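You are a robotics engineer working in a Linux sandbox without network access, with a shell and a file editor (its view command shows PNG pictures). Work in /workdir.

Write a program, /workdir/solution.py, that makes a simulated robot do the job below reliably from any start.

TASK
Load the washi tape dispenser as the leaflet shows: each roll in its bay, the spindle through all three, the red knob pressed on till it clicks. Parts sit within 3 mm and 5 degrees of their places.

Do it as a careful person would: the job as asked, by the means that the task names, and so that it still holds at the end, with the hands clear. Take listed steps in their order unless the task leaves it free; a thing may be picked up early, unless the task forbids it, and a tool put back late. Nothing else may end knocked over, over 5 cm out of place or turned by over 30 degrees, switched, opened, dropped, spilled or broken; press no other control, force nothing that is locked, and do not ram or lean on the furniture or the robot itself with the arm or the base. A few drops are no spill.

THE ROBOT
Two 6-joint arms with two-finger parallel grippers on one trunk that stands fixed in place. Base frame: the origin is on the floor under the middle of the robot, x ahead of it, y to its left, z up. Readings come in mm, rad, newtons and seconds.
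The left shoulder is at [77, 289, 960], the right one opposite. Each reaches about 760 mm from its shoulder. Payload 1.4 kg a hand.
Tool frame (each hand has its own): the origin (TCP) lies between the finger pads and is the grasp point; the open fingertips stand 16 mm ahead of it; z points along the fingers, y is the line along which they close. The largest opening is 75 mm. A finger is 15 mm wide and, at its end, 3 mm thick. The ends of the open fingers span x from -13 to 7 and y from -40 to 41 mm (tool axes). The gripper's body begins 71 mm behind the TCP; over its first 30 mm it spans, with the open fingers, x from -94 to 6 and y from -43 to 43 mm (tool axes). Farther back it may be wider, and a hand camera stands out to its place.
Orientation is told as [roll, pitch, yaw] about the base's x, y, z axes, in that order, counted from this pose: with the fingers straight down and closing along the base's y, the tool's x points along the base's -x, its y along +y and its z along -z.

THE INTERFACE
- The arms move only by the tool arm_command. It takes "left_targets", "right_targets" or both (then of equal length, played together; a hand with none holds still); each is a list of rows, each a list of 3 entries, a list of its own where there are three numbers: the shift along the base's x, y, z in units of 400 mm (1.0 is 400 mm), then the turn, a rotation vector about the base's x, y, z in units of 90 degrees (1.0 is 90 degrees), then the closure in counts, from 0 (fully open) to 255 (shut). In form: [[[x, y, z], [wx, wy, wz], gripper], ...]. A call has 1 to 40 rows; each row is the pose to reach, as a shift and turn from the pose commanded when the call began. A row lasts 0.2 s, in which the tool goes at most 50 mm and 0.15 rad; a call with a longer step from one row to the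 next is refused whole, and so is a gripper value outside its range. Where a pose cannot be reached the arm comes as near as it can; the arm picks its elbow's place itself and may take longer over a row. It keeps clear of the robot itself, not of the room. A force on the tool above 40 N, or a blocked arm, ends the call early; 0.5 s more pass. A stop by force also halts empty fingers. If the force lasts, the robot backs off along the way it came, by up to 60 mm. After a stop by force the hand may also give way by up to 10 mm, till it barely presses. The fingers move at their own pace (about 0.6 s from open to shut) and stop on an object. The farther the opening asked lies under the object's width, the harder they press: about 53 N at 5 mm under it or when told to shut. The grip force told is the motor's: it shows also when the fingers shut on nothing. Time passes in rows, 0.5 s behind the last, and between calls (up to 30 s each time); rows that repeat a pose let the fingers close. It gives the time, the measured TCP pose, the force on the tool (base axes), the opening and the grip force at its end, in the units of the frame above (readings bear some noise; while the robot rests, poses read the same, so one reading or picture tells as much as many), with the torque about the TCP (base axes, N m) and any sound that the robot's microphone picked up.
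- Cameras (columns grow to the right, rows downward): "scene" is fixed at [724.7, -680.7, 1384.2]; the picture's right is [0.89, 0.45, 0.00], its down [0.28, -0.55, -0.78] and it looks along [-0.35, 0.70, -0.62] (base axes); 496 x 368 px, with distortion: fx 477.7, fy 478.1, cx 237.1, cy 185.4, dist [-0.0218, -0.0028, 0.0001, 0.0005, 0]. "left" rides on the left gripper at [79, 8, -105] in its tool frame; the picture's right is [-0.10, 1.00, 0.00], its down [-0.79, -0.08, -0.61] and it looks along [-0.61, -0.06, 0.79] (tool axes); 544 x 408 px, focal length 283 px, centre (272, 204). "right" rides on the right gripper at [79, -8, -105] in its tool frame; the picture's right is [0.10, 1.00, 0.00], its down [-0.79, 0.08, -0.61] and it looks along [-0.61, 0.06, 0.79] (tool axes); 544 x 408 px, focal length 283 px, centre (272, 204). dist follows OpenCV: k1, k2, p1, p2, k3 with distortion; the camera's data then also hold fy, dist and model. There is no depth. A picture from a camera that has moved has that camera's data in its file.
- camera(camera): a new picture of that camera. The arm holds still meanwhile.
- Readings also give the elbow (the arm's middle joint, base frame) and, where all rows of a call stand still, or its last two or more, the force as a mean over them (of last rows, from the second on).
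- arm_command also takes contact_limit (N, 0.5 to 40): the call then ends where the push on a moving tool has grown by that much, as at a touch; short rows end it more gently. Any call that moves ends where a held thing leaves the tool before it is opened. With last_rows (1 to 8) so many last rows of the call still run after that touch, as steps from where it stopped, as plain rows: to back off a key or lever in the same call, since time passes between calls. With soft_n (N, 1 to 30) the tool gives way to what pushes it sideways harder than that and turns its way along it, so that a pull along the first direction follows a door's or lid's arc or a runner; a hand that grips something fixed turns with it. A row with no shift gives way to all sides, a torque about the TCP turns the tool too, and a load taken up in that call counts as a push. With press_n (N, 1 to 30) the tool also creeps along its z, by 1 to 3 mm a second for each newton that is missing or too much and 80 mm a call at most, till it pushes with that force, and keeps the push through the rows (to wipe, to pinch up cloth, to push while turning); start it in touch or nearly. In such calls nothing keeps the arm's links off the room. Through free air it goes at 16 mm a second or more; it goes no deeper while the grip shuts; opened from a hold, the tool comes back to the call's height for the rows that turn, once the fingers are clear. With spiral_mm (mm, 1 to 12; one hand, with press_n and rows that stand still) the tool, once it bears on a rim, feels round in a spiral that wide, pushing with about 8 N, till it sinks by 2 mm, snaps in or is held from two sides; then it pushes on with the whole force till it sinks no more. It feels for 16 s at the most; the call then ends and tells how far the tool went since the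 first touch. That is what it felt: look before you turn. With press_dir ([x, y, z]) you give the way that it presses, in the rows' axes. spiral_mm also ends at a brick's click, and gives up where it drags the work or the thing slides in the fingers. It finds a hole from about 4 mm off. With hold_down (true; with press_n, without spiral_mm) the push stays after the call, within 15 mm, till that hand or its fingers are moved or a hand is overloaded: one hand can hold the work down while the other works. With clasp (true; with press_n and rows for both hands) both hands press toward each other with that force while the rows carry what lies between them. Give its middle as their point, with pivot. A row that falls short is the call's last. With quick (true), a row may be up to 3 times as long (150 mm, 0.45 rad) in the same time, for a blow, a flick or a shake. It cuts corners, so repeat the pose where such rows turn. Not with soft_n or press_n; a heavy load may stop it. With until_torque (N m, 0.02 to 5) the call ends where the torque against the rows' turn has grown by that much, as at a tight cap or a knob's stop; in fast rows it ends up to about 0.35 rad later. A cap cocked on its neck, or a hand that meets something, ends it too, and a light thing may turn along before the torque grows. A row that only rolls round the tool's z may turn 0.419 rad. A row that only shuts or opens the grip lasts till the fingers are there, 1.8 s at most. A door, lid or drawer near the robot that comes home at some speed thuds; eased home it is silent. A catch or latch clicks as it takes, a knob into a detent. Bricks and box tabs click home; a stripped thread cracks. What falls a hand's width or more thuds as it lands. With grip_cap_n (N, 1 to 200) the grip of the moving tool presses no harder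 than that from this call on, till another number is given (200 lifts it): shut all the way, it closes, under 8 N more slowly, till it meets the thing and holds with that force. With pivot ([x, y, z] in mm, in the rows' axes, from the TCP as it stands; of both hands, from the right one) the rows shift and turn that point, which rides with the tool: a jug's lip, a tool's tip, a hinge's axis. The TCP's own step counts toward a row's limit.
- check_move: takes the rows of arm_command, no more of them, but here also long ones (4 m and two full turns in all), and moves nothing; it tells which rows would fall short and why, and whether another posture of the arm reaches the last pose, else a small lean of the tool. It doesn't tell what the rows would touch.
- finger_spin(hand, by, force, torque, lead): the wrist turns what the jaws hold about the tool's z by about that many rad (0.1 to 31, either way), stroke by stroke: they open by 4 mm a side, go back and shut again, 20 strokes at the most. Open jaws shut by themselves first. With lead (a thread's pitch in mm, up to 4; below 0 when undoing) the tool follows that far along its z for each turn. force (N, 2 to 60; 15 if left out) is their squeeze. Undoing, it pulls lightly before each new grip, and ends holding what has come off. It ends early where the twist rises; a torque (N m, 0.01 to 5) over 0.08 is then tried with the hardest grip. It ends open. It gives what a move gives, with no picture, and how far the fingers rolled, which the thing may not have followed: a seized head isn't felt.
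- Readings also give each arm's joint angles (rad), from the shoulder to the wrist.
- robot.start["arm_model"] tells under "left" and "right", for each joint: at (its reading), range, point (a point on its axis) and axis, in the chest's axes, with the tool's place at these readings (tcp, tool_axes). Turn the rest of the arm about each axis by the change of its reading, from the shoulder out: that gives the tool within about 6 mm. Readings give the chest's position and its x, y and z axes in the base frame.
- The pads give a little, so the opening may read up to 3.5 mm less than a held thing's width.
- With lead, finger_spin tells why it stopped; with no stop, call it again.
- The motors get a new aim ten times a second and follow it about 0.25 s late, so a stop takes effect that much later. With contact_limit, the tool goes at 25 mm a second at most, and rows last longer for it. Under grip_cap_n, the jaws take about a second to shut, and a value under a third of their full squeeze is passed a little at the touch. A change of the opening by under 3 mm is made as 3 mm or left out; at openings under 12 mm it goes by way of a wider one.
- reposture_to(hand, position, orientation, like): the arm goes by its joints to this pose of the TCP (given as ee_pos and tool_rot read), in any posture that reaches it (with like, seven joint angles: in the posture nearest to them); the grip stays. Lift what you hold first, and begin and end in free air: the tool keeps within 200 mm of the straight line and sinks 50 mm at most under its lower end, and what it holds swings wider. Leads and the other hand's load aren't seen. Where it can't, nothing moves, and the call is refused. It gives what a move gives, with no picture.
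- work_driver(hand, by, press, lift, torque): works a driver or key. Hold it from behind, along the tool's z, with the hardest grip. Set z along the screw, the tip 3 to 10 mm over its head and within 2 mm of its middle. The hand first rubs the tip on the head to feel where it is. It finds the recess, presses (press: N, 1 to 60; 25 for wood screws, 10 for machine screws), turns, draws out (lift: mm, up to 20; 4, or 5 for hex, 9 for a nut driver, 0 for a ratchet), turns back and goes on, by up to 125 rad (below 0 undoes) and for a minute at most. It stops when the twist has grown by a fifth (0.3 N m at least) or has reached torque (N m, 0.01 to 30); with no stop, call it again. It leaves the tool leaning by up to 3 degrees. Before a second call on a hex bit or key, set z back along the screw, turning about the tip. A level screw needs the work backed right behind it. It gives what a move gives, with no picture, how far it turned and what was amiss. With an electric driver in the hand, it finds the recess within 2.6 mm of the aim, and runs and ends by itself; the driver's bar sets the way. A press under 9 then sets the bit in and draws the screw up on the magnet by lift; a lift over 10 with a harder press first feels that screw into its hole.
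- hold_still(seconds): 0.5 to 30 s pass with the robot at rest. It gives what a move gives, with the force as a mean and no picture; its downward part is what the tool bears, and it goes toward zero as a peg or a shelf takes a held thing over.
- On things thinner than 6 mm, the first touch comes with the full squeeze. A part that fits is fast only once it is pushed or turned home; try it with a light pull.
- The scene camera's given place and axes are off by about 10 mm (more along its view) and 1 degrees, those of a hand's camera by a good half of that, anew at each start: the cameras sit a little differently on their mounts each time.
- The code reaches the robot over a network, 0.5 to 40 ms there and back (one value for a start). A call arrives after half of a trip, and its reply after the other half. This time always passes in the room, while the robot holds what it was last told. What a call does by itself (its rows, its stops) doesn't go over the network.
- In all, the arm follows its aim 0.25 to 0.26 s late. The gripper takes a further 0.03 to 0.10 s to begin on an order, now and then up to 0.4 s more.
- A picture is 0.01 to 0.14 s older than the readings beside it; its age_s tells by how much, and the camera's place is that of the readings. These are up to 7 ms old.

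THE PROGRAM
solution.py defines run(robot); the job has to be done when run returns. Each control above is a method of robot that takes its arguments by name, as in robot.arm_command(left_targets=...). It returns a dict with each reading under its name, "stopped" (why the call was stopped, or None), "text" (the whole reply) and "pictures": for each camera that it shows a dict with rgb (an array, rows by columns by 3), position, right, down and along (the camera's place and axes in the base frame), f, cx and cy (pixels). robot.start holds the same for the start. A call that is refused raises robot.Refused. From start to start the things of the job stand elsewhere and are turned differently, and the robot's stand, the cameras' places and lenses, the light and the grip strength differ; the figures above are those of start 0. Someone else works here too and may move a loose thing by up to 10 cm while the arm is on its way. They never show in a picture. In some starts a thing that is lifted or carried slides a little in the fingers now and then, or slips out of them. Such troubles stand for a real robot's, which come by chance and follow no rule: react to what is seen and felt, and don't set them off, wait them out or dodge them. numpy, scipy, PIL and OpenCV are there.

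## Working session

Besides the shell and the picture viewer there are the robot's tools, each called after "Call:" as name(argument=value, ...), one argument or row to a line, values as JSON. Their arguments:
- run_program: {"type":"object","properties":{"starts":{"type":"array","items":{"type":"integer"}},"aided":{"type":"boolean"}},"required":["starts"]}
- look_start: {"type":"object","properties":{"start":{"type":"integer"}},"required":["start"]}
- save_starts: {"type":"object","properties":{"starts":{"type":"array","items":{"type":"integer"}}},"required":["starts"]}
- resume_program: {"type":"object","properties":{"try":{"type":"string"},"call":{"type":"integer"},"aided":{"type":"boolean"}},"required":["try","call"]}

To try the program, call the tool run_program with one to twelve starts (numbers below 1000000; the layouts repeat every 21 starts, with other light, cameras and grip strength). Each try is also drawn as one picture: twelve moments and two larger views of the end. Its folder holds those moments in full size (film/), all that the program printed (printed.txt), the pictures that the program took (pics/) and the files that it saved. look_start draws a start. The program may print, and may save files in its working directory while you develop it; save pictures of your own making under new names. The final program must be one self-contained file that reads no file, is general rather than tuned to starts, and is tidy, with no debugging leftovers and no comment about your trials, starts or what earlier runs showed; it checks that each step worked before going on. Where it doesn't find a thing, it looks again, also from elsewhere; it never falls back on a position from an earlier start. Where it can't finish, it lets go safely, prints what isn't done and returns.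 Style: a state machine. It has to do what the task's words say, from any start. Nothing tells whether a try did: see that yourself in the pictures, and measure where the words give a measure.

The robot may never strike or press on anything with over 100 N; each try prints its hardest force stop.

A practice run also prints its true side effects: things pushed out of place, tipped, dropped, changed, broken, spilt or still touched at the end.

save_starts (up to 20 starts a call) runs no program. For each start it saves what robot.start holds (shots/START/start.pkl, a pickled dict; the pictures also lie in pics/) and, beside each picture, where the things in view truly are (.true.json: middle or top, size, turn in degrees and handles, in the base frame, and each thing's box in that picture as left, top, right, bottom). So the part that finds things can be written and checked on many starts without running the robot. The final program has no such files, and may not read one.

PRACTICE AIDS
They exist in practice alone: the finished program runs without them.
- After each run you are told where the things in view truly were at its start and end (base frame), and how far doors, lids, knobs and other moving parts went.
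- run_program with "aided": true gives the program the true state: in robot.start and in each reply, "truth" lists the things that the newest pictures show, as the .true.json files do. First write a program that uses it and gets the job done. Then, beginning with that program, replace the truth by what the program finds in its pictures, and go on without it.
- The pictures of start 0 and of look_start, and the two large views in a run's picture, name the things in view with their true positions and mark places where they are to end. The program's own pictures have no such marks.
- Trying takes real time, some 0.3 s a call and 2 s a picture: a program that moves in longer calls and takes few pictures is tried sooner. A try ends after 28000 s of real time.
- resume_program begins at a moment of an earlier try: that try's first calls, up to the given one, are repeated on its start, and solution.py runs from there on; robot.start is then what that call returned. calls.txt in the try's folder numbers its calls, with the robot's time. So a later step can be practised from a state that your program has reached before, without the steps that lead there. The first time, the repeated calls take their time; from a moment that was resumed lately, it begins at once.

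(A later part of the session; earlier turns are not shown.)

```bash
cd /workdir && cat src/g_plan.py
```

```text
# ---------------------------------------------------------------- planning

HALF_TURN = pose(about(2, np.pi))
LENGTHS = {"knob": KNOB_LENGTH, "spindle": HEAD_LENGTH, **{name: ROLLS[name][0] for name in ROLLS}}
WIDTHS = {"stand": OUTER - INNER, "knob": 2 * KNOB_RADIUS, "spindle": 2 * HEAD_RADIUS,
          **dict.fromkeys(ROLLS, 2 * ROLL_RADIUS)}          # between the pads
OPENING = 15.0                              # more than that, as the fingers come and go
HOVER = 60.0
CLUTTER_HEIGHT = 44.0
PRESS = 24.0                                # N, that the knob may take
TRAVEL = SHAFT_LENGTH + PIN_LENGTH + 8      # of the spindle, from before the stand to its place
THREADED = {"spindle": 14.0, "knob": 6.0}   # so far short of its seat a part stays in place without a hand
TIGHT, BARE, FAIR, GOOD = -0.6, 0.1, 0.6, 1.2       # ease of a pose; see Space.ease_at


def seats(name):
    """Where a part belongs, in the stand's frame."""
    if name == "spindle":
        return [shift(OUTER + HEAD_LENGTH / 2, *AXIS) @ HALF_TURN]
    if name == "knob":
        return [shift(OUTER - SHAFT_LENGTH - KNOB_LENGTH / 2, *AXIS)]
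    return [shift(ROLLS[name][1], *AXIS) @ turn for turn in (np.eye(4), HALF_TURN)]


def grip(name, azimuth, tilt):
    """The tool's pose in a part's frame: the pads lie on its diameter and stay behind its leading face."""
    R, middle = hand_turn(azimuth * DEG, tilt * DEG), np.array([0, 0, 8.0])
    pad = (np.array([[-6, 0, 15], [7, 0, 16], [7, 0, -8], [-25, 0, -8]]) - middle) @ R.T
    lead = pad[:2 if name in ROLLS else 4, 0].max()
    return pose(R, [LENGTHS[name] / 2 - (1.5 if name == "spindle" else 3) - lead, 0, 0] - R @ middle)


def loading_grips(name):
    """The grips by which a part can be put into the stand."""
    ways = {"spindle": [(180, -12), (180, 0), (180, -25), (0, 42), (180, 12), (0, 52)], "knob": [(0, 58), (0, 63), (0, 42)]}
    return [grip(name, *way) for way in ways.get(name, [(0, 58), (0, 63), (0, 45), (0, 30)])]


def shifting_grips(name):
    """The grips by which a thing can be moved about on the table."""
    if name == "stand":
        return [shift(k * (INNER + OUTER) / 2, 5, 50) @ pose(hand_turn(side * np.pi / 2, tilt * DEG)) @ shift(0, 0, -6)
                for k in (-1, 1) for side in (-1, 1) for tilt in (0, 15, 30, 45)]
    grips = [grip(name, 0, tilt) for tilt in (90, 105, 120, 128, 135, 75, 60)]
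    return grips + [HALF_TURN @ G for G in grips if name == "knob"]


def spins(name, step=10, most=180):
    """Turns of a part about its axis, which change nothing."""
    return pose(about(0, [0.0] if name == "stand" else np.arange(-most, most + (most < 180), step) * DEG))


def hand_spheres(width):
    """Centres, radii and the clearance wanted of spheres that stand for the hand."""
    rows, half = [], width / 2
    table = np.array([[*front, *back, thick] for front, back, thick in FINGER])
    for level in (0, 0.3, 0.65, 1, 1.6, 2.2, 2.7, 3.2):
        fx, fz, bx, bz, thick = (np.interp(level, range(len(table)), column) for column in table.T)
        rows += [(fx + t * (bx - fx), k * (half + y), fz + t * (bz - fz), 0, 2 + level)
                 for t in np.linspace(0, 1, 2 + int(level + 0.7)) for k in (-1, 1) for y in (0, thick)]
    rows += [(x, y, -67, 6, 7) for x in (1, -29, -59, -89) for y in np.linspace(-half - 29, half + 29, 6)]
    rows += [(x, y, -86, 15, 8) for x in (-8, -44, -80) for y in (-29, 0, 29)]
    rows += [(-44, 0, -120, 35, 10), (-44, 0, -150, 35, 10), (-78, 0, -115, 20, 8)]
    rows += [(84, 0, -112, 21, 7), (55, 0, -120, 12, 7), (25, 0, -125, 12, 7)]      # the camera on its bracket
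    return np.array(rows, float)


@dataclass
class Move:
    """A way to take a thing and bring it somewhere."""
    ease: float
    arm: Arm
    thing: Thing
    grip: np.ndarray                        # the tool in the thing's frame
    spin: np.ndarray                        # the turn of that frame, which changes nothing, as it is taken
    end: np.ndarray                         # that frame as it is let go
    loads: bool = False                     # whether `end` is in the stand's frame, or else on the table


@dataclass
class Route:
    path: np.ndarray                        # joint angles
    cost: float
    ease: float                             # the least on the way
    safe: bool


def easiest(moves):
    return max(moves, key=lambda move: move.ease, default=None)


class Space(Scene):
    """Judges poses of the arms, and finds routes and viewpoints."""

    def __init__(self, arms):
        super().__init__(arms)
        self.rest = None                    # pose of the spindle's rest
        self.rest_solid = Solid().block((-36, 36), (-17, 17), (0, REST_HEIGHT + 1), 0)

    def note_rest(self):
        """The rest is wherever the spindle is seen lying on it."""
        spindle = self.things["spindle"]
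        if spindle in self.known() and spindle.parent is None and spindle.origin[2, 3] > REST_HEIGHT - 4:
            M = self.pose(spindle)
            self.rest = pose(about(2, heading(M)), [*apply(M, [[50.5, 0, 0]])[0, :2], self.table])

    def other(self, arm):
        return self.arms[arm is self.arms[0]]

    def held(self, arm):
        return next((t for t in self.known() if t.parent is arm), None)

    def spheres(self, arm, q, width, load=None):
        """Centres of the spheres of an arm at these joint angles, their radii and the clearance wanted."""
        rows = hand_spheres(width)
        if load is not None:
            edges = load.solid.edges[:, :3]
            points = apply(load.origin, edges[::len(edges) // 90 + 1])
            rows = np.vstack([rows, np.c_[points, np.tile([0, 6], (len(points), 1))]])
        elbow, heel, end, wrist, motor, M = arm.links(q + arm.error[:6])
        limb = [wrist, motor, elbow] + [end + (heel - end) * t for t in (0, 0.25, 0.5, 0.75, 1)]
        centres = np.concatenate([apply(M, rows[:, :3]), np.stack(limb, -2)], -2)
        return apply(arm.frames(arm.error)[0], centres), np.r_[rows[:, 3], [42] * 8], np.r_[rows[:, 4], [12] * 8]

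    def distance(self, points, poses):
        """From the points to the room and to the things, which `poses` may leave out or put elsewhere.
        There is no room under a thing, since hands come from above."""
        height = points[..., 2] - self.table
        out = np.minimum(height, np.maximum(points[..., 0] - 125, points[..., 2] - 1000))
        if self.leaflet:
            out = np.minimum(out, self.before_leaflet(points) - 10)
            clutter = np.maximum(look_up(self.open, points) - 6, height - CLUTTER_HEIGHT)
            out = np.minimum(out, np.maximum(clutter, 0.12 * clutter))      # its outline is only roughly known
        bodies = [(t.solid, poses[t] if t in poses else self.pose(t), 0 if t is self.stand else 1.5) for t in self.known()]
        for solid, M, margin in bodies + [(self.rest_solid, self.rest, 1)]:
            if M is not None:
                low = height < M[2, 3] - self.table + 140
                raised = np.maximum(points[low], [-np.inf, -np.inf, min(M[2, 3], self.table + REST_HEIGHT)])
                out[low] = np.minimum(out[low], solid.distance(apply(inv(M), raised)) - margin)
        return out

    def ease_at(self, arm, q, width, poses, load=None, beside=None):
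        """How well an arm keeps from its limits and from obstacles: 0 is touching, 1 is the
        clearance wanted, and more than 2 isn't told. `beside` holds postures of the other arm."""
        ease = (arm.room(q) / 0.12).clip(max=2)
        chosen = ease > TIGHT
        if chosen.any():
            centres, radii, wanted = self.spheres(arm, q[chosen], width, load)
            free = (self.distance(centres, poses) - radii) / wanted
            free[:, wanted < 3] += 0.4
            if beside is not None:
                other = self.other(arm)
                theirs, sizes, _ = self.spheres(other, np.array(beside), other.width, self.held(other))
                some, others = ((r > 0) | (np.arange(len(r)) % 5 == 0) for r in (radii, sizes))
                theirs, sizes = theirs[:, others].reshape(-1, 3), np.tile(sizes[others], len(beside))
                apart = np.array([(cdist(c, theirs) - sizes).min(1) for c in centres[:, some]])
                free[:, some] = np.minimum(free[:, some], (apart - radii[some] - 10) / 15)
            ease[chosen] = np.minimum(ease[chosen], free.min(1))
        return ease

    def ease_now(self, arm):
        return self.ease_at(arm, arm.q[None], arm.width, {}, None, [self.other(arm).q])[0]

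    def ease(self, arm, tools, width, poses, beside=None):
        """The same for tool poses that are come at from above. Level fingers are preferred."""
        flat = tools.reshape(-1, 4, 4)
        q = arm.joints(flat)
        reach = np.minimum(arm.room(q), arm.room(arm.joints(shift(0, 0, HOVER) @ flat)))
        ease = reach / 0.12
        chosen = ease > TIGHT
        ease[chosen] = np.minimum(ease[chosen], self.ease_at(arm, q[chosen], width, poses, None, beside))
        return (ease + 0.15 * reach.clip(0, 0.7) - 0.6 * flat[:, 2, 1] ** 2).reshape(tools.shape[:-2])

    def parked(self, arm):
        """Out of the other arm's way, with the table in view."""
        places = [(290 - k, arm.side * (300 - k), 1000) for k in (0, 20, 40, 60)]
        q = arm.joints(pose(hand_turn(-arm.side * 45 * DEG, 15 * DEG), places))
        return q[self.ease_at(arm, q, 75, {}).clip(max=1.8).argmax()]

    def aside(self, arm):
        """Low over the table on the arm's own side, for a hand that holds something."""
        load, spots = self.held(arm), GRID[::8, ::8][np.minimum(self.inland, self.open)[::8, ::8] > 40]
        turns = about(2, np.arange(-90, 91, 30) * DEG) @ arm.tool()[:3, :3]
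        tools = pose(turns[:, None], np.c_[spots, np.full(len(spots), self.table + 125)]).reshape(-1, 4, 4)
        q = arm.joints(tools)
        ease = self.ease_at(arm, q, arm.width, {load: None}, load).clip(max=1.8)
        return q[np.argmax(ease + arm.side * tools[:, 1, 3].clip(-200, 200) / 400 - 0.2 * np.abs(q - arm.q).max(1))]

    def route(self, arm, goal, width, beside):
        """The best way to these joint angles, while the other arm is in the posture `beside`."""
        load, other = self.held(arm), self.other(arm)
        nodes = [self.parked(arm), arm.joints(pose(hand_turn(-arm.side * 25 * DEG, 10 * DEG), (360, arm.side * 90, 900)))]
        for q in (arm.q, goal, (arm.q + goal) / 2):
            M = arm.tool(q)
            home, away = (unit([*d[:2], 0]) for d in (arm.base - M[:3, 3], M[:3, 3] - other.tool(beside)[:3, 3]))
            steps = [30 * UP, 70 * UP, 130 * UP, 30 * UP + 60 * home, 90 * UP + 110 * home, 35 * UP + 60 * away,
                     15 * UP - 60 * M[:3, 2]]
            nodes += list(arm.joints(pose(p=steps) @ M))
        nodes = np.array([arm.q, goal] + [q for q in nodes if arm.room(q) > 0.03])
        poses = {t: None for t in self.known() if load and load in (t, t.parent)}

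        def leg(a, b):
            length = np.linalg.norm((b - a) * [500, 400, 350, 200, 180, 100]) + 1
            q = np.linspace(a, b, int(length / 18) + 3)
            ease = self.ease_at(arm, q, width, poses, load, [beside])
            toll = 1 + 10 * (1.8 - ease).clip(min=0) ** 2 + 300 * (ease < 0.3)
            if load:
                toll += 2 * (look_up(self.inland, arm.tool(q)[:, :3, 3]) < 25)
            return length * toll.mean() + 15, ease.min(), toll.max()
        cost, least, toll = leg(arm.q, goal)
        if toll < 1.5:
            return Route([goal], cost, least, True)
        legs = np.zeros((len(nodes), len(nodes), 3))
        for i, j in zip(*np.triu_indices(len(nodes), 1)):
            legs[i, j] = legs[j, i] = leg(nodes[i], nodes[j])
        before, way = dijkstra(legs[..., 0], indices=1, return_predecessors=True)[1], [0]
        while way[-1] != 1:
            way.append(before[way[-1]])
        costs, eases, _ = legs[way[:-1], way[1:]].T
        ends = [self.ease_at(arm, q[None], width, poses, load, b)[0] for q, b in ((arm.q, [beside]), (goal, None))]
        return Route(nodes[way[1:]], costs.sum(), eases.min(), eases.min() > min(0.4, *ends) - 0.15)

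    def viewpoint(self, arm, target, toward, weights, beside=None, things=()):
        """Joint angles for a look at the origin of the frame `target`, as nearly from the direction `toward`
        as the weights of its axes ask, with these things in sight while the other arm works `beside`."""
        other = self.other(arm)
        beside = [other.q] if beside is None else beside
        turns = np.array([hand_turn(*np.array([az, tilt, roll]) * DEG) for az in range(-135, 136, 15)
                          for tilt in range(-20, 61, 10) for roll in (-45, -22, 0, 22, 45)])
        tools = np.concatenate([pose(turns, target[:3, 3] - turns[..., 2] * far) for far in (65, 100, 150, 220)])
        q = arm.joints(tools)
        eyes = (tools @ arm.mount)[:, :3, 3]
        rays = apply(inv(target), eyes)
        far = np.linalg.norm(rays, axis=1)
        score = -((rays / far[:, None] - unit(toward)) ** 2) @ weights - far / 250 - 0.12 * np.abs(q - arm.q).max(1)
        order = [i for i in np.argsort(-score) if arm.room(q[i]) > 0.12][:1500]
        ease = self.ease_at(arm, q[order], 75, {}, None, [other.q, *beside])
        score[order] += 0.6 * ease.clip(max=1.8)
        order = sorted(np.array(order)[ease > 1.1], key=lambda i: -score[i])[:60]
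        hand, covers = hand_solid(round(other.width)), inv(other.tool(beside[-1]))
        points = [apply(M, t.solid.edges[::len(t.solid.edges) // 60 + 1, :3]) for t, M in things]
        for i in order:
            for p in points:
                score[i] -= 1.5 * hand.hides(apply(covers, eyes[i:i + 1])[0], apply(covers, p), 2).mean()
        barred = []
        for i in sorted(order, key=lambda i: -score[i]):
            if len(barred) < 5 and all(np.abs(q[i] - p).max() > 0.4 for p in barred):
                if self.route(arm, q[i], 75, other.q).ease > min(FAIR + 0.2, self.ease_now(arm) - 0.1):
                    return q[i]
                barred.append(q[i])
        return arm.q


class Planner(Space):
    """Chooses grips, and places for the stand and for parts that lie badly. Where a method
    takes `poses`, it reckons with things at these poses, or away where they are None."""

    def taking(self, arm, thing, G, M, poses, beside=None):
        """Best ease of holding a thing at M by this grip, and the spin of the thing's frame for it."""
        turns = spins(thing.name)
        if thing.name in ROLLS:
            turns = np.concatenate([turns, HALF_TURN @ turns])
        tools = M[..., None, :, :] @ (turns @ G)
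        ease = self.ease(arm, tools, WIDTHS[thing.name] + OPENING, {**poses, thing: None}, beside)
        return ease.max(-1), turns[ease.argmax(-1)]

    def loading(self, arm, thing, G, stand, poses):
        """Best ease of loading a part by this grip, and the part's pose in the stand's frame for it."""
        name = thing.name
        ends = np.concatenate([seat @ spins(name, *((6, 6) if name in ROLLS else (10, 60))) for seat in seats(name)])
        width, poses = WIDTHS[name] + 8, {**poses, thing: None, self.stand: None}
        if name in ROLLS:
            stages = [shift(0, 0, 3) @ ends]
        else:
            stages = [ends @ shift(-back, 0, 0) for back in ((0, TRAVEL / 2, TRAVEL) if name == "spindle" else (0, 30))]
        tools = stand[..., None, :, :] @ (np.array(stages) @ G)[:, None]
        ease = self.ease(arm, tools, width, poses).min(0)
        if name not in ROLLS:
            q = arm.joints(tools[0])
            q += arm.strain(q, PRESS * arm.side * stand[..., None, :3, 0], inv(G)[:3, 3])
            ease = np.minimum(ease, 0.5 + arm.room(q) / 0.12)
        rows = hand_spheres(width)
        own = (self.stand.solid.distance(apply(stages[0] @ G, rows[:, :3])) - rows[:, 3]) / rows[:, 4]
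        spin = np.arccos(np.abs(ends[:, 2, 2]).clip(max=1))
        ease = np.minimum(ease, 1.2 + 1.5 * own.min(1)) - (1.5 if name in ROLLS else 0.2) * spin
        crossing = arm.side * ends[:, 0, 0] < 0     # from the other arm's side, it hides the part from that
        ease = np.where(crossing, np.minimum(ease, 0.3 * ease), ease)
        return ease.max(-1).reshape(stand.shape[:-2]), ends[ease.argmax(-1)].reshape(stand.shape)

    def hands_for(self, thing):
        return {"spindle": self.arms[1:], "knob": self.arms[:1]}.get(thing.name, self.arms)

    def where(self, thing, poses):
        return poses[thing] if thing in poses else self.pose(thing)

    def loose(self):
        """The parts that lie on the table, in their order."""
        return [t for t in self.known() if t is not self.stand and t.parent is None]

    def in_stand(self, thing):
        return inv(self.pose(self.stand)) @ self.pose(thing)

    def misfit(self, part):
        """How far a part is from its seat, and the angle of its axis with the seat's."""
        M = min((inv(seat) @ self.in_stand(part) for seat in seats(part.name)), key=lambda M: -M[0, 0])
        return np.linalg.norm(M[:3, 3]), np.arccos(min(M[0, 0], 1))

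    def shortfall(self, part):
        """How far the spindle or the knob has yet to go along the stand's axis; infinite if it is off that."""
        M = inv(seats(part.name)[0]) @ self.in_stand(part)
        return -M[0, 3] if np.linalg.norm(M[1:3, 3]) < 8 and M[0, 0] > 0.98 else np.inf

    def loaded(self, part):
        if part.parent is not self.stand or part not in self.known():
            return False
        if part.name in ROLLS:
            return (np.array(self.misfit(part)) < (3, 5 * DEG)).all()
        return self.shortfall(part) < THREADED[part.name]

    def places_in_stand(self, thing):
        """Poses in the stand's frame at which a missing part may be."""
        if thing is self.stand or self.stand.origin is None or not thing.handled:
            return []
        backs = {"spindle": range(0, 80, 8), "knob": (0, 5)}.get(thing.name, [0])
        return [seats(thing.name)[0] @ shift(-back, 0, 0) for back in backs]

    def can_load(self, move):
        """Whether the held part can be loaded as it lies in the fingers, where the stand is now."""
        G = inv(spun(move.thing.origin, inv(move.grip)[:3, 1]))
        return self.loading(move.arm, move.thing, G, self.pose(self.stand), {})[0] > -0.3

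    def direct(self, thing, poses):
        """The easiest way to take a part as it lies and load it."""
        moves = []
        for arm in self.hands_for(thing):
            for rank, G in enumerate(loading_grips(thing.name)):
                ease, spin = self.taking(arm, thing, G, self.where(thing, poses), poses)
                then, end = self.loading(arm, thing, G, self.where(self.stand, poses), poses) if ease > -1 else (-1, None)
                ease = min(ease, then) + 0.1 * max(ease, then) - 0.08 * rank
                moves.append(Move(ease, arm, thing, G, spin, end, True))
        return easiest(moves)

    def regrip(self, part, beside=None):
        """The easiest grip on the spindle or the knob when it is on the stand's axis already."""
        (arm,), moves = self.hands_for(part), []
        for rank, G in enumerate(loading_grips(part.name)):
            ease, spin = self.taking(arm, part, G, self.pose(part), {self.stand: None}, beside)
            end = spun(seats(part.name)[0], (self.in_stand(part) @ spin)[:3, 1])
            moves.append(Move(ease - 0.08 * rank, arm, part, G, spin, end, True))
        return easiest(moves)

    def prospect(self, poses):
        """Zero if all parts can be loaded one after the other with ease, else less."""
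        poses, total = dict(poses), 0
        for part in (t for t in self.loose() if self.where(t, poses) is not None):
            ease = self.direct(part, poses).ease
            total -= (0.3 * np.clip(GOOD + 0.3 - ease, 0, 1.5) + (ease < FAIR)) * (3 if part.name == "spindle" else 1)
            poses[part] = None
        return total

    def free_places(self, thing, M, poses):
        """Places on the table for a thing that is turned like one of the poses M, with the room round each."""
        spots = GRID[::5, ::5].reshape(-1, 2)
        spots = spots[(look_up(self.inland, spots) > (52 if thing is self.stand else 42)) & (look_up(self.open, spots) > 40)]
        places = (pose(p=np.c_[spots, np.full(len(spots), self.table)])[:, None] @ M).reshape(-1, 4, 4)
        room = self.room_round(thing, places, poses)
        return places[room > 9], room[room > 9]

    def room_round(self, thing, places, poses):
        if thing is self.stand:
            points = apply(places, [(x, y, 0) for x in range(-66, 67, 33) for y in range(-48, 49, 24)])
        else:
            points = places[:, None, :3, 3] + np.c_[circle(WIDTHS[thing.name] / 2, 10), np.zeros(10)]
        points[..., 2] = self.table + 13
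        return np.minimum(self.distance(points, {**poses, thing: None}), look_up(self.inland, points) + 5).min(1)

    def stand_goal(self):
        """The best place to work at, the parts that lie there, and what it is worth."""
        left, right = self.arms
        spindle, knob, now = self.things["spindle"], self.things["knob"], self.pose(self.stand)
        away, gone = {t: None for t in self.loose() if t is not spindle}, {t: None for t in self.loose()}
        places, _ = self.free_places(self.stand, pose(about(2, np.arange(-110, -29, 10) * DEG)), away)
        grips = loading_grips("spindle")
        if spindle in gone:
            eases = [self.taking(right, spindle, G, self.pose(spindle), {**gone, self.stand: None})[0] for G in grips]
            grips = [G for G, ease in zip(grips, eases) if ease >= min(FAIR, max(eases))]
        work = np.minimum(np.max([self.loading(right, spindle, G, places, gone)[0] for G in grips], 0),
                          self.loading(left, knob, loading_grips("knob")[0], places, gone)[0]).clip(max=1.7)
        carry = np.max([np.minimum(self.taking(arm, self.stand, G, now, gone)[0],
                                   self.taking(arm, self.stand, G, places, gone)[0])
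                        for arm in self.arms for G in shifting_grips("stand")], 0)
        lying = np.array([self.room_round(self.stand, places, {**gone, t: self.pose(t)}) < 9 for t in away])
        lying = lying.reshape(len(away), len(places)).T
        worth = (2 * work + 0.6 * carry.clip(0, GOOD) - lying.sum(1)
                 - np.linalg.norm(places[:, :2, 3] - now[:2, 3], axis=1) / 500)
        goals = []
        for i in np.argsort(-worth)[:40]:
            blockers = [t for t, there in zip(away, lying[i]) if there]
            poses = {self.stand: places[i], **dict.fromkeys(blockers)}
            goals.append((worth[i] + self.prospect(poses), places[i], blockers))
        return max(goals, key=lambda goal: goal[0])

    def stand_move(self, goal):
        """Bring the stand to the goal, or to a place from which other grips can do so."""
        places, _ = self.free_places(self.stand, pose(about(2, np.arange(0, 360, 15) * DEG)), {})
        places = np.concatenate([[self.pose(self.stand), goal], places])
        ways = [(arm, G) for arm in self.arms for G in shifting_grips("stand")]
        ease = np.array([self.taking(arm, self.stand, G, places, {})[0] for arm, G in ways]).clip(max=1.7)
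        detour = sum(np.linalg.norm((places - M)[:, :2, [0, 3]] * [60, 1], axis=(1, 2)) for M in places[:2]) / 600
        worth = np.where(np.arange(len(places)) == 1, 9.0, -9.0)
        for _ in range(2):
            onward = np.minimum(ease, worth).max(1, keepdims=True)
            worth = np.maximum(worth, np.minimum(ease, onward).max(0) - 0.4 - detour)
        worth[0] = -9
        total = np.minimum(np.minimum(ease[:, :1], ease), worth) - 0.002 * np.arange(len(ways))[:, None] % 0.008
        k, i = np.unravel_index(total.argmax(), total.shape)
        return Move(min(ease[k, 0], ease[k, i]), ways[k][0], self.stand, ways[k][1], np.eye(4), places[i])

    def shifts_of(self, part, poses):
        """The most promising ways to lay a part down elsewhere, each with its prospect."""
        flat = resting_poses(part.name)[0][0]
        places, _ = self.free_places(part, flat[None], {})
        places = places[self.room_round(part, places, poses) > 9]
        moves = [None] * len(places)
        for arm in self.arms:
            for G in shifting_grips(part.name):
                ease, spin = self.taking(arm, part, G, self.pose(part), {})
                if ease > TIGHT:
                    for i, (then, turn) in enumerate(zip(*self.taking(arm, part, G, places, {}))):
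                        move = Move(min(ease, then, 1.7), arm, part, G, spin, places[i] @ turn)
                        moves[i] = easiest([m for m in (moves[i], move) if m])
        if not any(moves):
            return []
        G = loading_grips(part.name)[0]
        again = np.max([self.taking(arm, part, G, places, poses)[0] for arm in self.hands_for(part)], 0)
        worth = (np.array([m.ease for m in moves]) + again.clip(0, 1.7) + look_up(self.inland, places[:, :3, 3]).clip(max=70) / 100
                 - np.linalg.norm(places[:, :2, 3] - self.pose(part)[:2, 3], axis=1) / 600)
        out = []
        for i in np.argsort(-worth):
            if len(out) < 12 and all(gap(places[i], m.end)[0] > 35 for _, m in out):
                risk = np.less(moves[i].ease, (BARE, FAIR)).sum()
                out.append((worth[i] / 3 - risk + self.prospect({**poses, part: places[i]}), moves[i]))
        return out

    def best_shift(self, parts, poses):
        options = [option for part in parts for option in self.shifts_of(part, poses)]
        return max(options, key=lambda option: option[0], default=(0, None))[1]

    def laying(self, move, wanted):
        """The move changed so that it lays the held thing down at the wanted pose, or near it."""
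        arm, thing = move.arm, move.thing
        if wanted is None:
            wanted = shift(*self.pose(thing)[:2, 3], self.table) @ resting_poses(thing.name)[0][0]
        places = wanted[None]
        if thing.name != "spindle":
            turns = pose(about(2, np.arange(0, 360, 30 if thing is self.stand else 360) * DEG))
            spots, _ = self.free_places(thing, turns @ pose(wanted[:3, :3], UP * (wanted[2, 3] - self.table)), {})
            places = np.concatenate([places[self.room_round(thing, places, {}) > 5], spots])
        ease, spin = self.taking(arm, thing, move.grip, places, {})
        i = np.argmax(ease.clip(max=GOOD) - np.linalg.norm((places - wanted)[:, :2, [0, 3]] * [60, 1], axis=(1, 2)) / 300)
        return Move(ease[i], arm, thing, move.grip, move.spin, places[i] @ spin[i])

    def unsettled(self):
        """Whether the stand is empty and at a place where some part can't be loaded well."""
        held = {t: None for t in self.known() if isinstance(t.parent, Arm)}
        return not any(t.parent is self.stand for t in self.known()) and self.prospect(held) < -2

    def resettling(self):
        """A move that brings the empty stand nearer to a good place to work at, if that is worth while."""
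        now = self.prospect({})
        if now > -0.45:
            return None
        _, goal, blockers = self.stand_goal()
        #D say('goal',goal[:2,3],round(heading(goal)/DEG),[b.name for b in blockers],'now %.1f'%now,'then %.1f'%self.prospect({self.stand: goal, **dict.fromkeys(blockers)}))
        if self.prospect({self.stand: goal, **dict.fromkeys(blockers)}) - 0.3 * len(blockers) < now + 0.4:
            return None
        if blockers:
            return self.best_shift(blockers[:1], {self.stand: goal, **dict.fromkeys(blockers[1:])})
        return self.stand_move(goal)

    def next_move(self, part, shifts):
        """The next move toward loading this part; `shifts` counts how often each thing has been moved."""
        if part.parent is self.stand and part.name not in ROLLS:
            return self.regrip(part)
        if not any(t.parent is self.stand for t in self.known()) and shifts.total() < 8:
            move = self.resettling()
            if move and move.ease > BARE:
                return move
        move = self.direct(part, {})
        if move.ease < FAIR:
            helping = [t for t in self.loose() if t is not part and self.direct(part, {t: None}).ease > move.ease + 0.2]
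            other = self.best_shift([t for t in [part, *helping] if t.name != "spindle" and shifts[t] < 3], {})
            if other and other.ease > move.ease + 0.1:
                move = other
        return move if move.ease > TIGHT else None
```

```bash
cd /workdir && cat src/h_work.py
```

```text
# ---------------------------------------------------------------- skills

STAND_WEIGHT, STAND_MIDDLE = 5.8, (0, 0, 15)
SPAN = SHAFT_LENGTH + (HEAD_LENGTH + KNOB_LENGTH) / 2       # from the head's middle to the seated knob's
FLEX = 0.68                                 # mm for each newton that the hands press together with
# A roll comes down clear of its neighbours: its heights over the seat, and its offsets along the axis there.
DESCENT = (68, 55, 32)
ENTRY = {"teal": (5, 5, 2), "pink": (2, 2, 0), "yellow": (-2.3, -2.3, -2)}


class Changed(Exception):
    """Things aren't as the plan took them to be."""


class Worker(Body):
    """Looks, takes things and puts them down."""

    def __init__(self, robot):
        super().__init__(robot)
        self.world = Planner(self.arms)
        self.stand, self.other = self.world.stand, self.world.other
        self.views = []                     # the newest pictures
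        self.alarms = Counter()             # how often each thing was missed while the work was on another

    def picture(self, arm):
        return View(self.robot.camera(camera=arm.hand)["pictures"][arm.hand], arm, self.arms)

    def look(self, arms, things):
        """Refine the poses of the things from new pictures; tells the best score of each that was in sight."""
        for arm in self.arms:
            self.world.age(arm, arm.q)
        self.views, scores = [self.picture(arm) for arm in arms], {}
        #D before=snap(self)
        for view in self.views:
            for thing in things:
                score = self.world.track(view, thing)
                #D note_track(self,view,thing,score)
                if score is not None:
                    scores[thing] = max(score, scores.get(thing, 0))
        #D note_look(self,before,things)
        return scores

    def confirm(self, arms, *things):
        """See that the things are in their places. Only what a hand holds may be out of sight."""
        scores = self.look(arms, things)
        for thing in things:
            if scores.get(thing, isinstance(thing.parent, Arm)) < Scene.SEEN:
                raise Changed(f"the {thing.name} isn't where it was expected")

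    def watch(self, arm, *things):
        """See these things and look over all others, since they may have been moved meanwhile."""
        world = self.world
        before = {t: world.pose(t) for t in world.known() if t.parent is None}
        scores = self.look([arm, self.other(arm)], world.known())
        for thing in things:
            if scores.get(thing, 0) < Scene.SEEN:
                raise Changed(f"the {thing.name} isn't where it was expected")
        for other, M in before.items():
            score = scores.get(other, 1)
            if score < Scene.SURE and not world.find_again(other, self.views) and score < 0.15 and self.alarms[other] < 2:
                self.alarms[other] += 1
                raise Changed(f"the {other.name} isn't where it was expected")
            if np.linalg.norm((world.pose(other) - M)[:2, 3]) > 20:
                raise Changed(f"the {other.name} has been moved")

    def go(self, arm, goal, width=None):
        """Travel to these joint angles, while the fingers open to this width. An idle arm makes way."""
        world, other, span = self.world, self.other(arm), max(arm.width, width or 0)
        if np.abs(goal - arm.q).max() < 0.02:
            if width is not None and arm.closure != closure_for(width):
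                self.set_fingers(arm, width)
            return
        route, parked = world.route(arm, goal, span, other.q), world.parked(other)
        if route.ease < GOOD + 0.3 and not world.held(other) and np.abs(parked - other.q).max() > 0.1:
            first, then = world.route(other, parked, other.width, arm.q), world.route(arm, goal, span, parked)
            if first.safe and first.cost + then.cost < route.cost + 500 and then.ease > route.ease:
                #D say('go',other.hand,len(first.path),round(first.ease,1),'makes way',round(route.ease,1))
                self.follow({other: first.path}, FAST)
                route = then
        #D say('go',arm.hand,len(route.path),round(route.ease,1))
        if not route.safe:
            raise Changed("there is no free way")
        arm.closure = arm.closure if width is None else closure_for(width)
        self.follow({arm: route.path}, FAST if route.ease > FAIR else 0.6 * FAST)

    def park(self, arm):
        self.go(arm, self.world.parked(arm), 75)

    def miss(self, arm, M):
        distance, angle = gap(arm.tool(), M)
        return np.hypot(distance, 50 * angle)

    def glide(self, arm, M, speed=SLOW, within=0.0, free=True):
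        """Go straight to a pose. With `within`, make up for what the joints fall short by."""
        for attempt in range(4):
            path = arm.joints(line(arm.tool(), M, 5))
            if arm.room(path[-1]) < min(-0.3, arm.room(arm.q)):
                raise Changed("a pose is out of reach")
            self.follow({arm: path}, GENTLE if attempt else speed, free=free)
            #D say('  glide',arm.hand,attempt,'miss %.1f'%self.miss(arm,M),M[:3,3]-arm.tool()[:3,3])
            if not 0 < within < self.miss(arm, M):
                return
            if self.miss(arm, M) > (8 if attempt else 12):
                raise Changed("something is in the way")

    def reach_for(self, move, watchful=True):
        """Bring the open fingers round a thing, by sight."""
        arm, thing, world = move.arm, move.thing, self.world
        marks = [self.stand] if thing.parent is self.stand else []

        def tool(height):
            return above(world.pose(thing) @ move.spin @ move.grip, height)
        self.go(arm, arm.joints(tool(HOVER)), WIDTHS[thing.name] + OPENING)
        if watchful:
            self.watch(arm, thing)
        else:
            self.confirm([arm], *marks, thing)
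        for height, within in ((24, 2), (0, 1.5)):
            self.glide(arm, tool(height), within=within)
            self.confirm([arm], *marks, thing)
        if self.miss(arm, tool(0)) > 1.5:
            self.glide(arm, tool(0), GENTLE, 1)

    def clasp(self, move):
        """Shut the fingers on a thing, which they centre between them."""
        arm, thing, world = move.arm, move.thing, self.world
        place = inv(arm.tool()) @ world.pose(thing) @ move.spin
        self.set_fingers(arm, 0)
        #D say('clasp',thing.name,arm.width,untwist(place@move.grip)*[1,1,1,57,57,57])
        off = untwist(place @ move.grip) * [1, 0, 1, 0, 1, 0]
        world.put(thing, arm.tool() @ twist(off) @ inv(move.grip), (1, 0.4, 1), (DEG, 2 * DEG, DEG), arm)
        thing.handled = True
        arm.push_point = apply(thing.origin, [STAND_MIDDLE if thing is self.stand else (0, 0, 0)])[0]
        self.check_hold(arm)

    def holds(self, arm):
        return -6 < arm.width - WIDTHS[self.world.held(arm).name] < 3

    def check_hold(self, arm):
        if not self.holds(arm):
            raise Changed(f"the {self.world.held(arm).name} isn't held well")

    def lift(self, arm, height=45):
        if self.world.held(arm) is self.stand:
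            self.bear({arm: STAND_WEIGHT * UP})
        self.glide(arm, shift(0, 0, height) @ arm.tool())
        self.check_hold(arm)

    def holding(self, move, M):
        """The tool's pose that brings what it holds to M."""
        place = move.thing.origin
        return M @ inv(place if move.thing is self.stand else spun(place, inv(move.grip)[:3, 1]))

    def loading_pose(self, move, place):
        return self.holding(move, self.world.pose(self.stand) @ place)

    def let_go(self, arm, width):
        if arm.push.any():
            self.bear({arm: np.zeros(3)})
        self.set_fingers(arm, width + OPENING - 3)

    def withdraw(self, arm, height=45):
        self.glide(arm, above(arm.tool(), height))

    def leave_in_stand(self, arm):
        """Let go of a part that has reached its seat, or is threaded, and take the hand away."""
        world, part = self.world, self.world.held(arm)
        place = seats(part.name)[0]
        if part.name not in ROLLS:
            place = place @ shift(-max(world.shortfall(part), -2), 0, 0)
        self.let_go(arm, WIDTHS[part.name])
        world.put(part, world.pose(self.stand) @ place, (1.5, 0.7, 0.7), (0, 0.7 * DEG, 0.7 * DEG), self.stand)
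        self.withdraw(arm)

    def lay_down(self, move):
        """Set the held thing down on the table."""
        arm, thing, world = move.arm, move.thing, self.world
        height = move.end[2, 3] - world.table

        def tool(over):
            return self.holding(move, pose(move.end[:3, :3], [*move.end[:2, 3], world.table + height + over]))
        self.park(self.other(arm))
        self.go(arm, arm.joints(tool(40)))
        self.check_hold(arm)
        self.watch(arm, thing)
        self.glide(arm, tool(10), within=2)
        self.confirm([arm], thing)
        self.glide(arm, tool(-1), GENTLE, free=False)
        self.let_go(arm, WIDTHS[thing.name])
        world.lay(thing, pose(move.end[:3, :3], [*world.pose(thing)[:2, 3], world.table + height]), 3, 3 * DEG)
        self.withdraw(arm)
        self.confirm([arm], thing)

    def bring(self, move, place, within, arms):
        """Bring the held part to a place in the stand's frame, by sight. `within` gives what may be
        left along the stand's axes in mm, and of the angle."""
        arm, thing, world = move.arm, move.thing, self.world
        for _ in range(5):
            self.glide(arm, self.loading_pose(move, place), within=min(within[:3]))
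            self.check_hold(arm)
            self.confirm(arms, self.stand, thing)
            now = world.in_stand(thing)
            off = np.abs([*(now - place)[:3, 3], np.linalg.norm(np.cross(now[:3, 0], place[:3, 0]))]) / within
            #D say('bring',thing.name,place[:3,3],'off',(now-place)[:3,3],'%.1f'%(off[3]*within[3]*57),'in hand',untwist(spun(thing.origin,inv(move.grip)[:3,1])@move.grip)*[1,1,1,57,57,57])
            if off.max() < 1:
                return
        if off.max() > 2.5:
            raise Changed(f"the {thing.name} can't be lined up")

    def arrive(self, move, start, entry, middle, toward, weights):
        """Carry the part to `start`, in the stand's frame. The other hand's camera takes a place from which
        it sees the part at `entry`, and where it is clear of the way to the seat and up from there."""
        world, arm, other = self.world, move.arm, self.other(move.arm)
        self.go(arm, arm.joints(self.loading_pose(move, start)))
        self.check_hold(arm)
        stand = world.pose(self.stand)
        start, entering, seated = (self.loading_pose(move, place) for place in (start, entry, move.end))
        way = [above(seated, 45), *line(entering, seated, 30), *line(entering, start, 30), entering]
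        beside, things = arm.joints(np.array(way)), [(move.thing, stand @ entry), (self.stand, stand)]
        self.go(other, world.viewpoint(other, stand @ shift(*middle), toward, weights, beside, things), 75)
        self.watch(arm, self.stand, move.thing)
        if not world.can_load(move):
            raise Changed(f"the {move.thing.name} can't be loaded as it is held")

    def working_in(self, move, place, radius, nod):
        """Joint angles that take the held part to a place in the stand's frame, circling."""
        goal = self.world.pose(self.stand) @ place
        now = spun(self.world.pose(move.thing), goal[:3, 1])
        return [move.arm.joints(self.holding(move, M)) for M in circling(now, goal, radius, nod)]

    def squeeze(self, paths, force, rows=8):
        """Take both hands along their paths, while they come to push toward each other with this force."""
        axis = self.world.pose(self.stand)[:3, 0]
        self.follow(paths, GENTLE, {self.left: force * axis, self.right: -force * axis}, rows, free=False)

    def clicked(self):
        return "snap" in self.heard or "click" in self.heard
```

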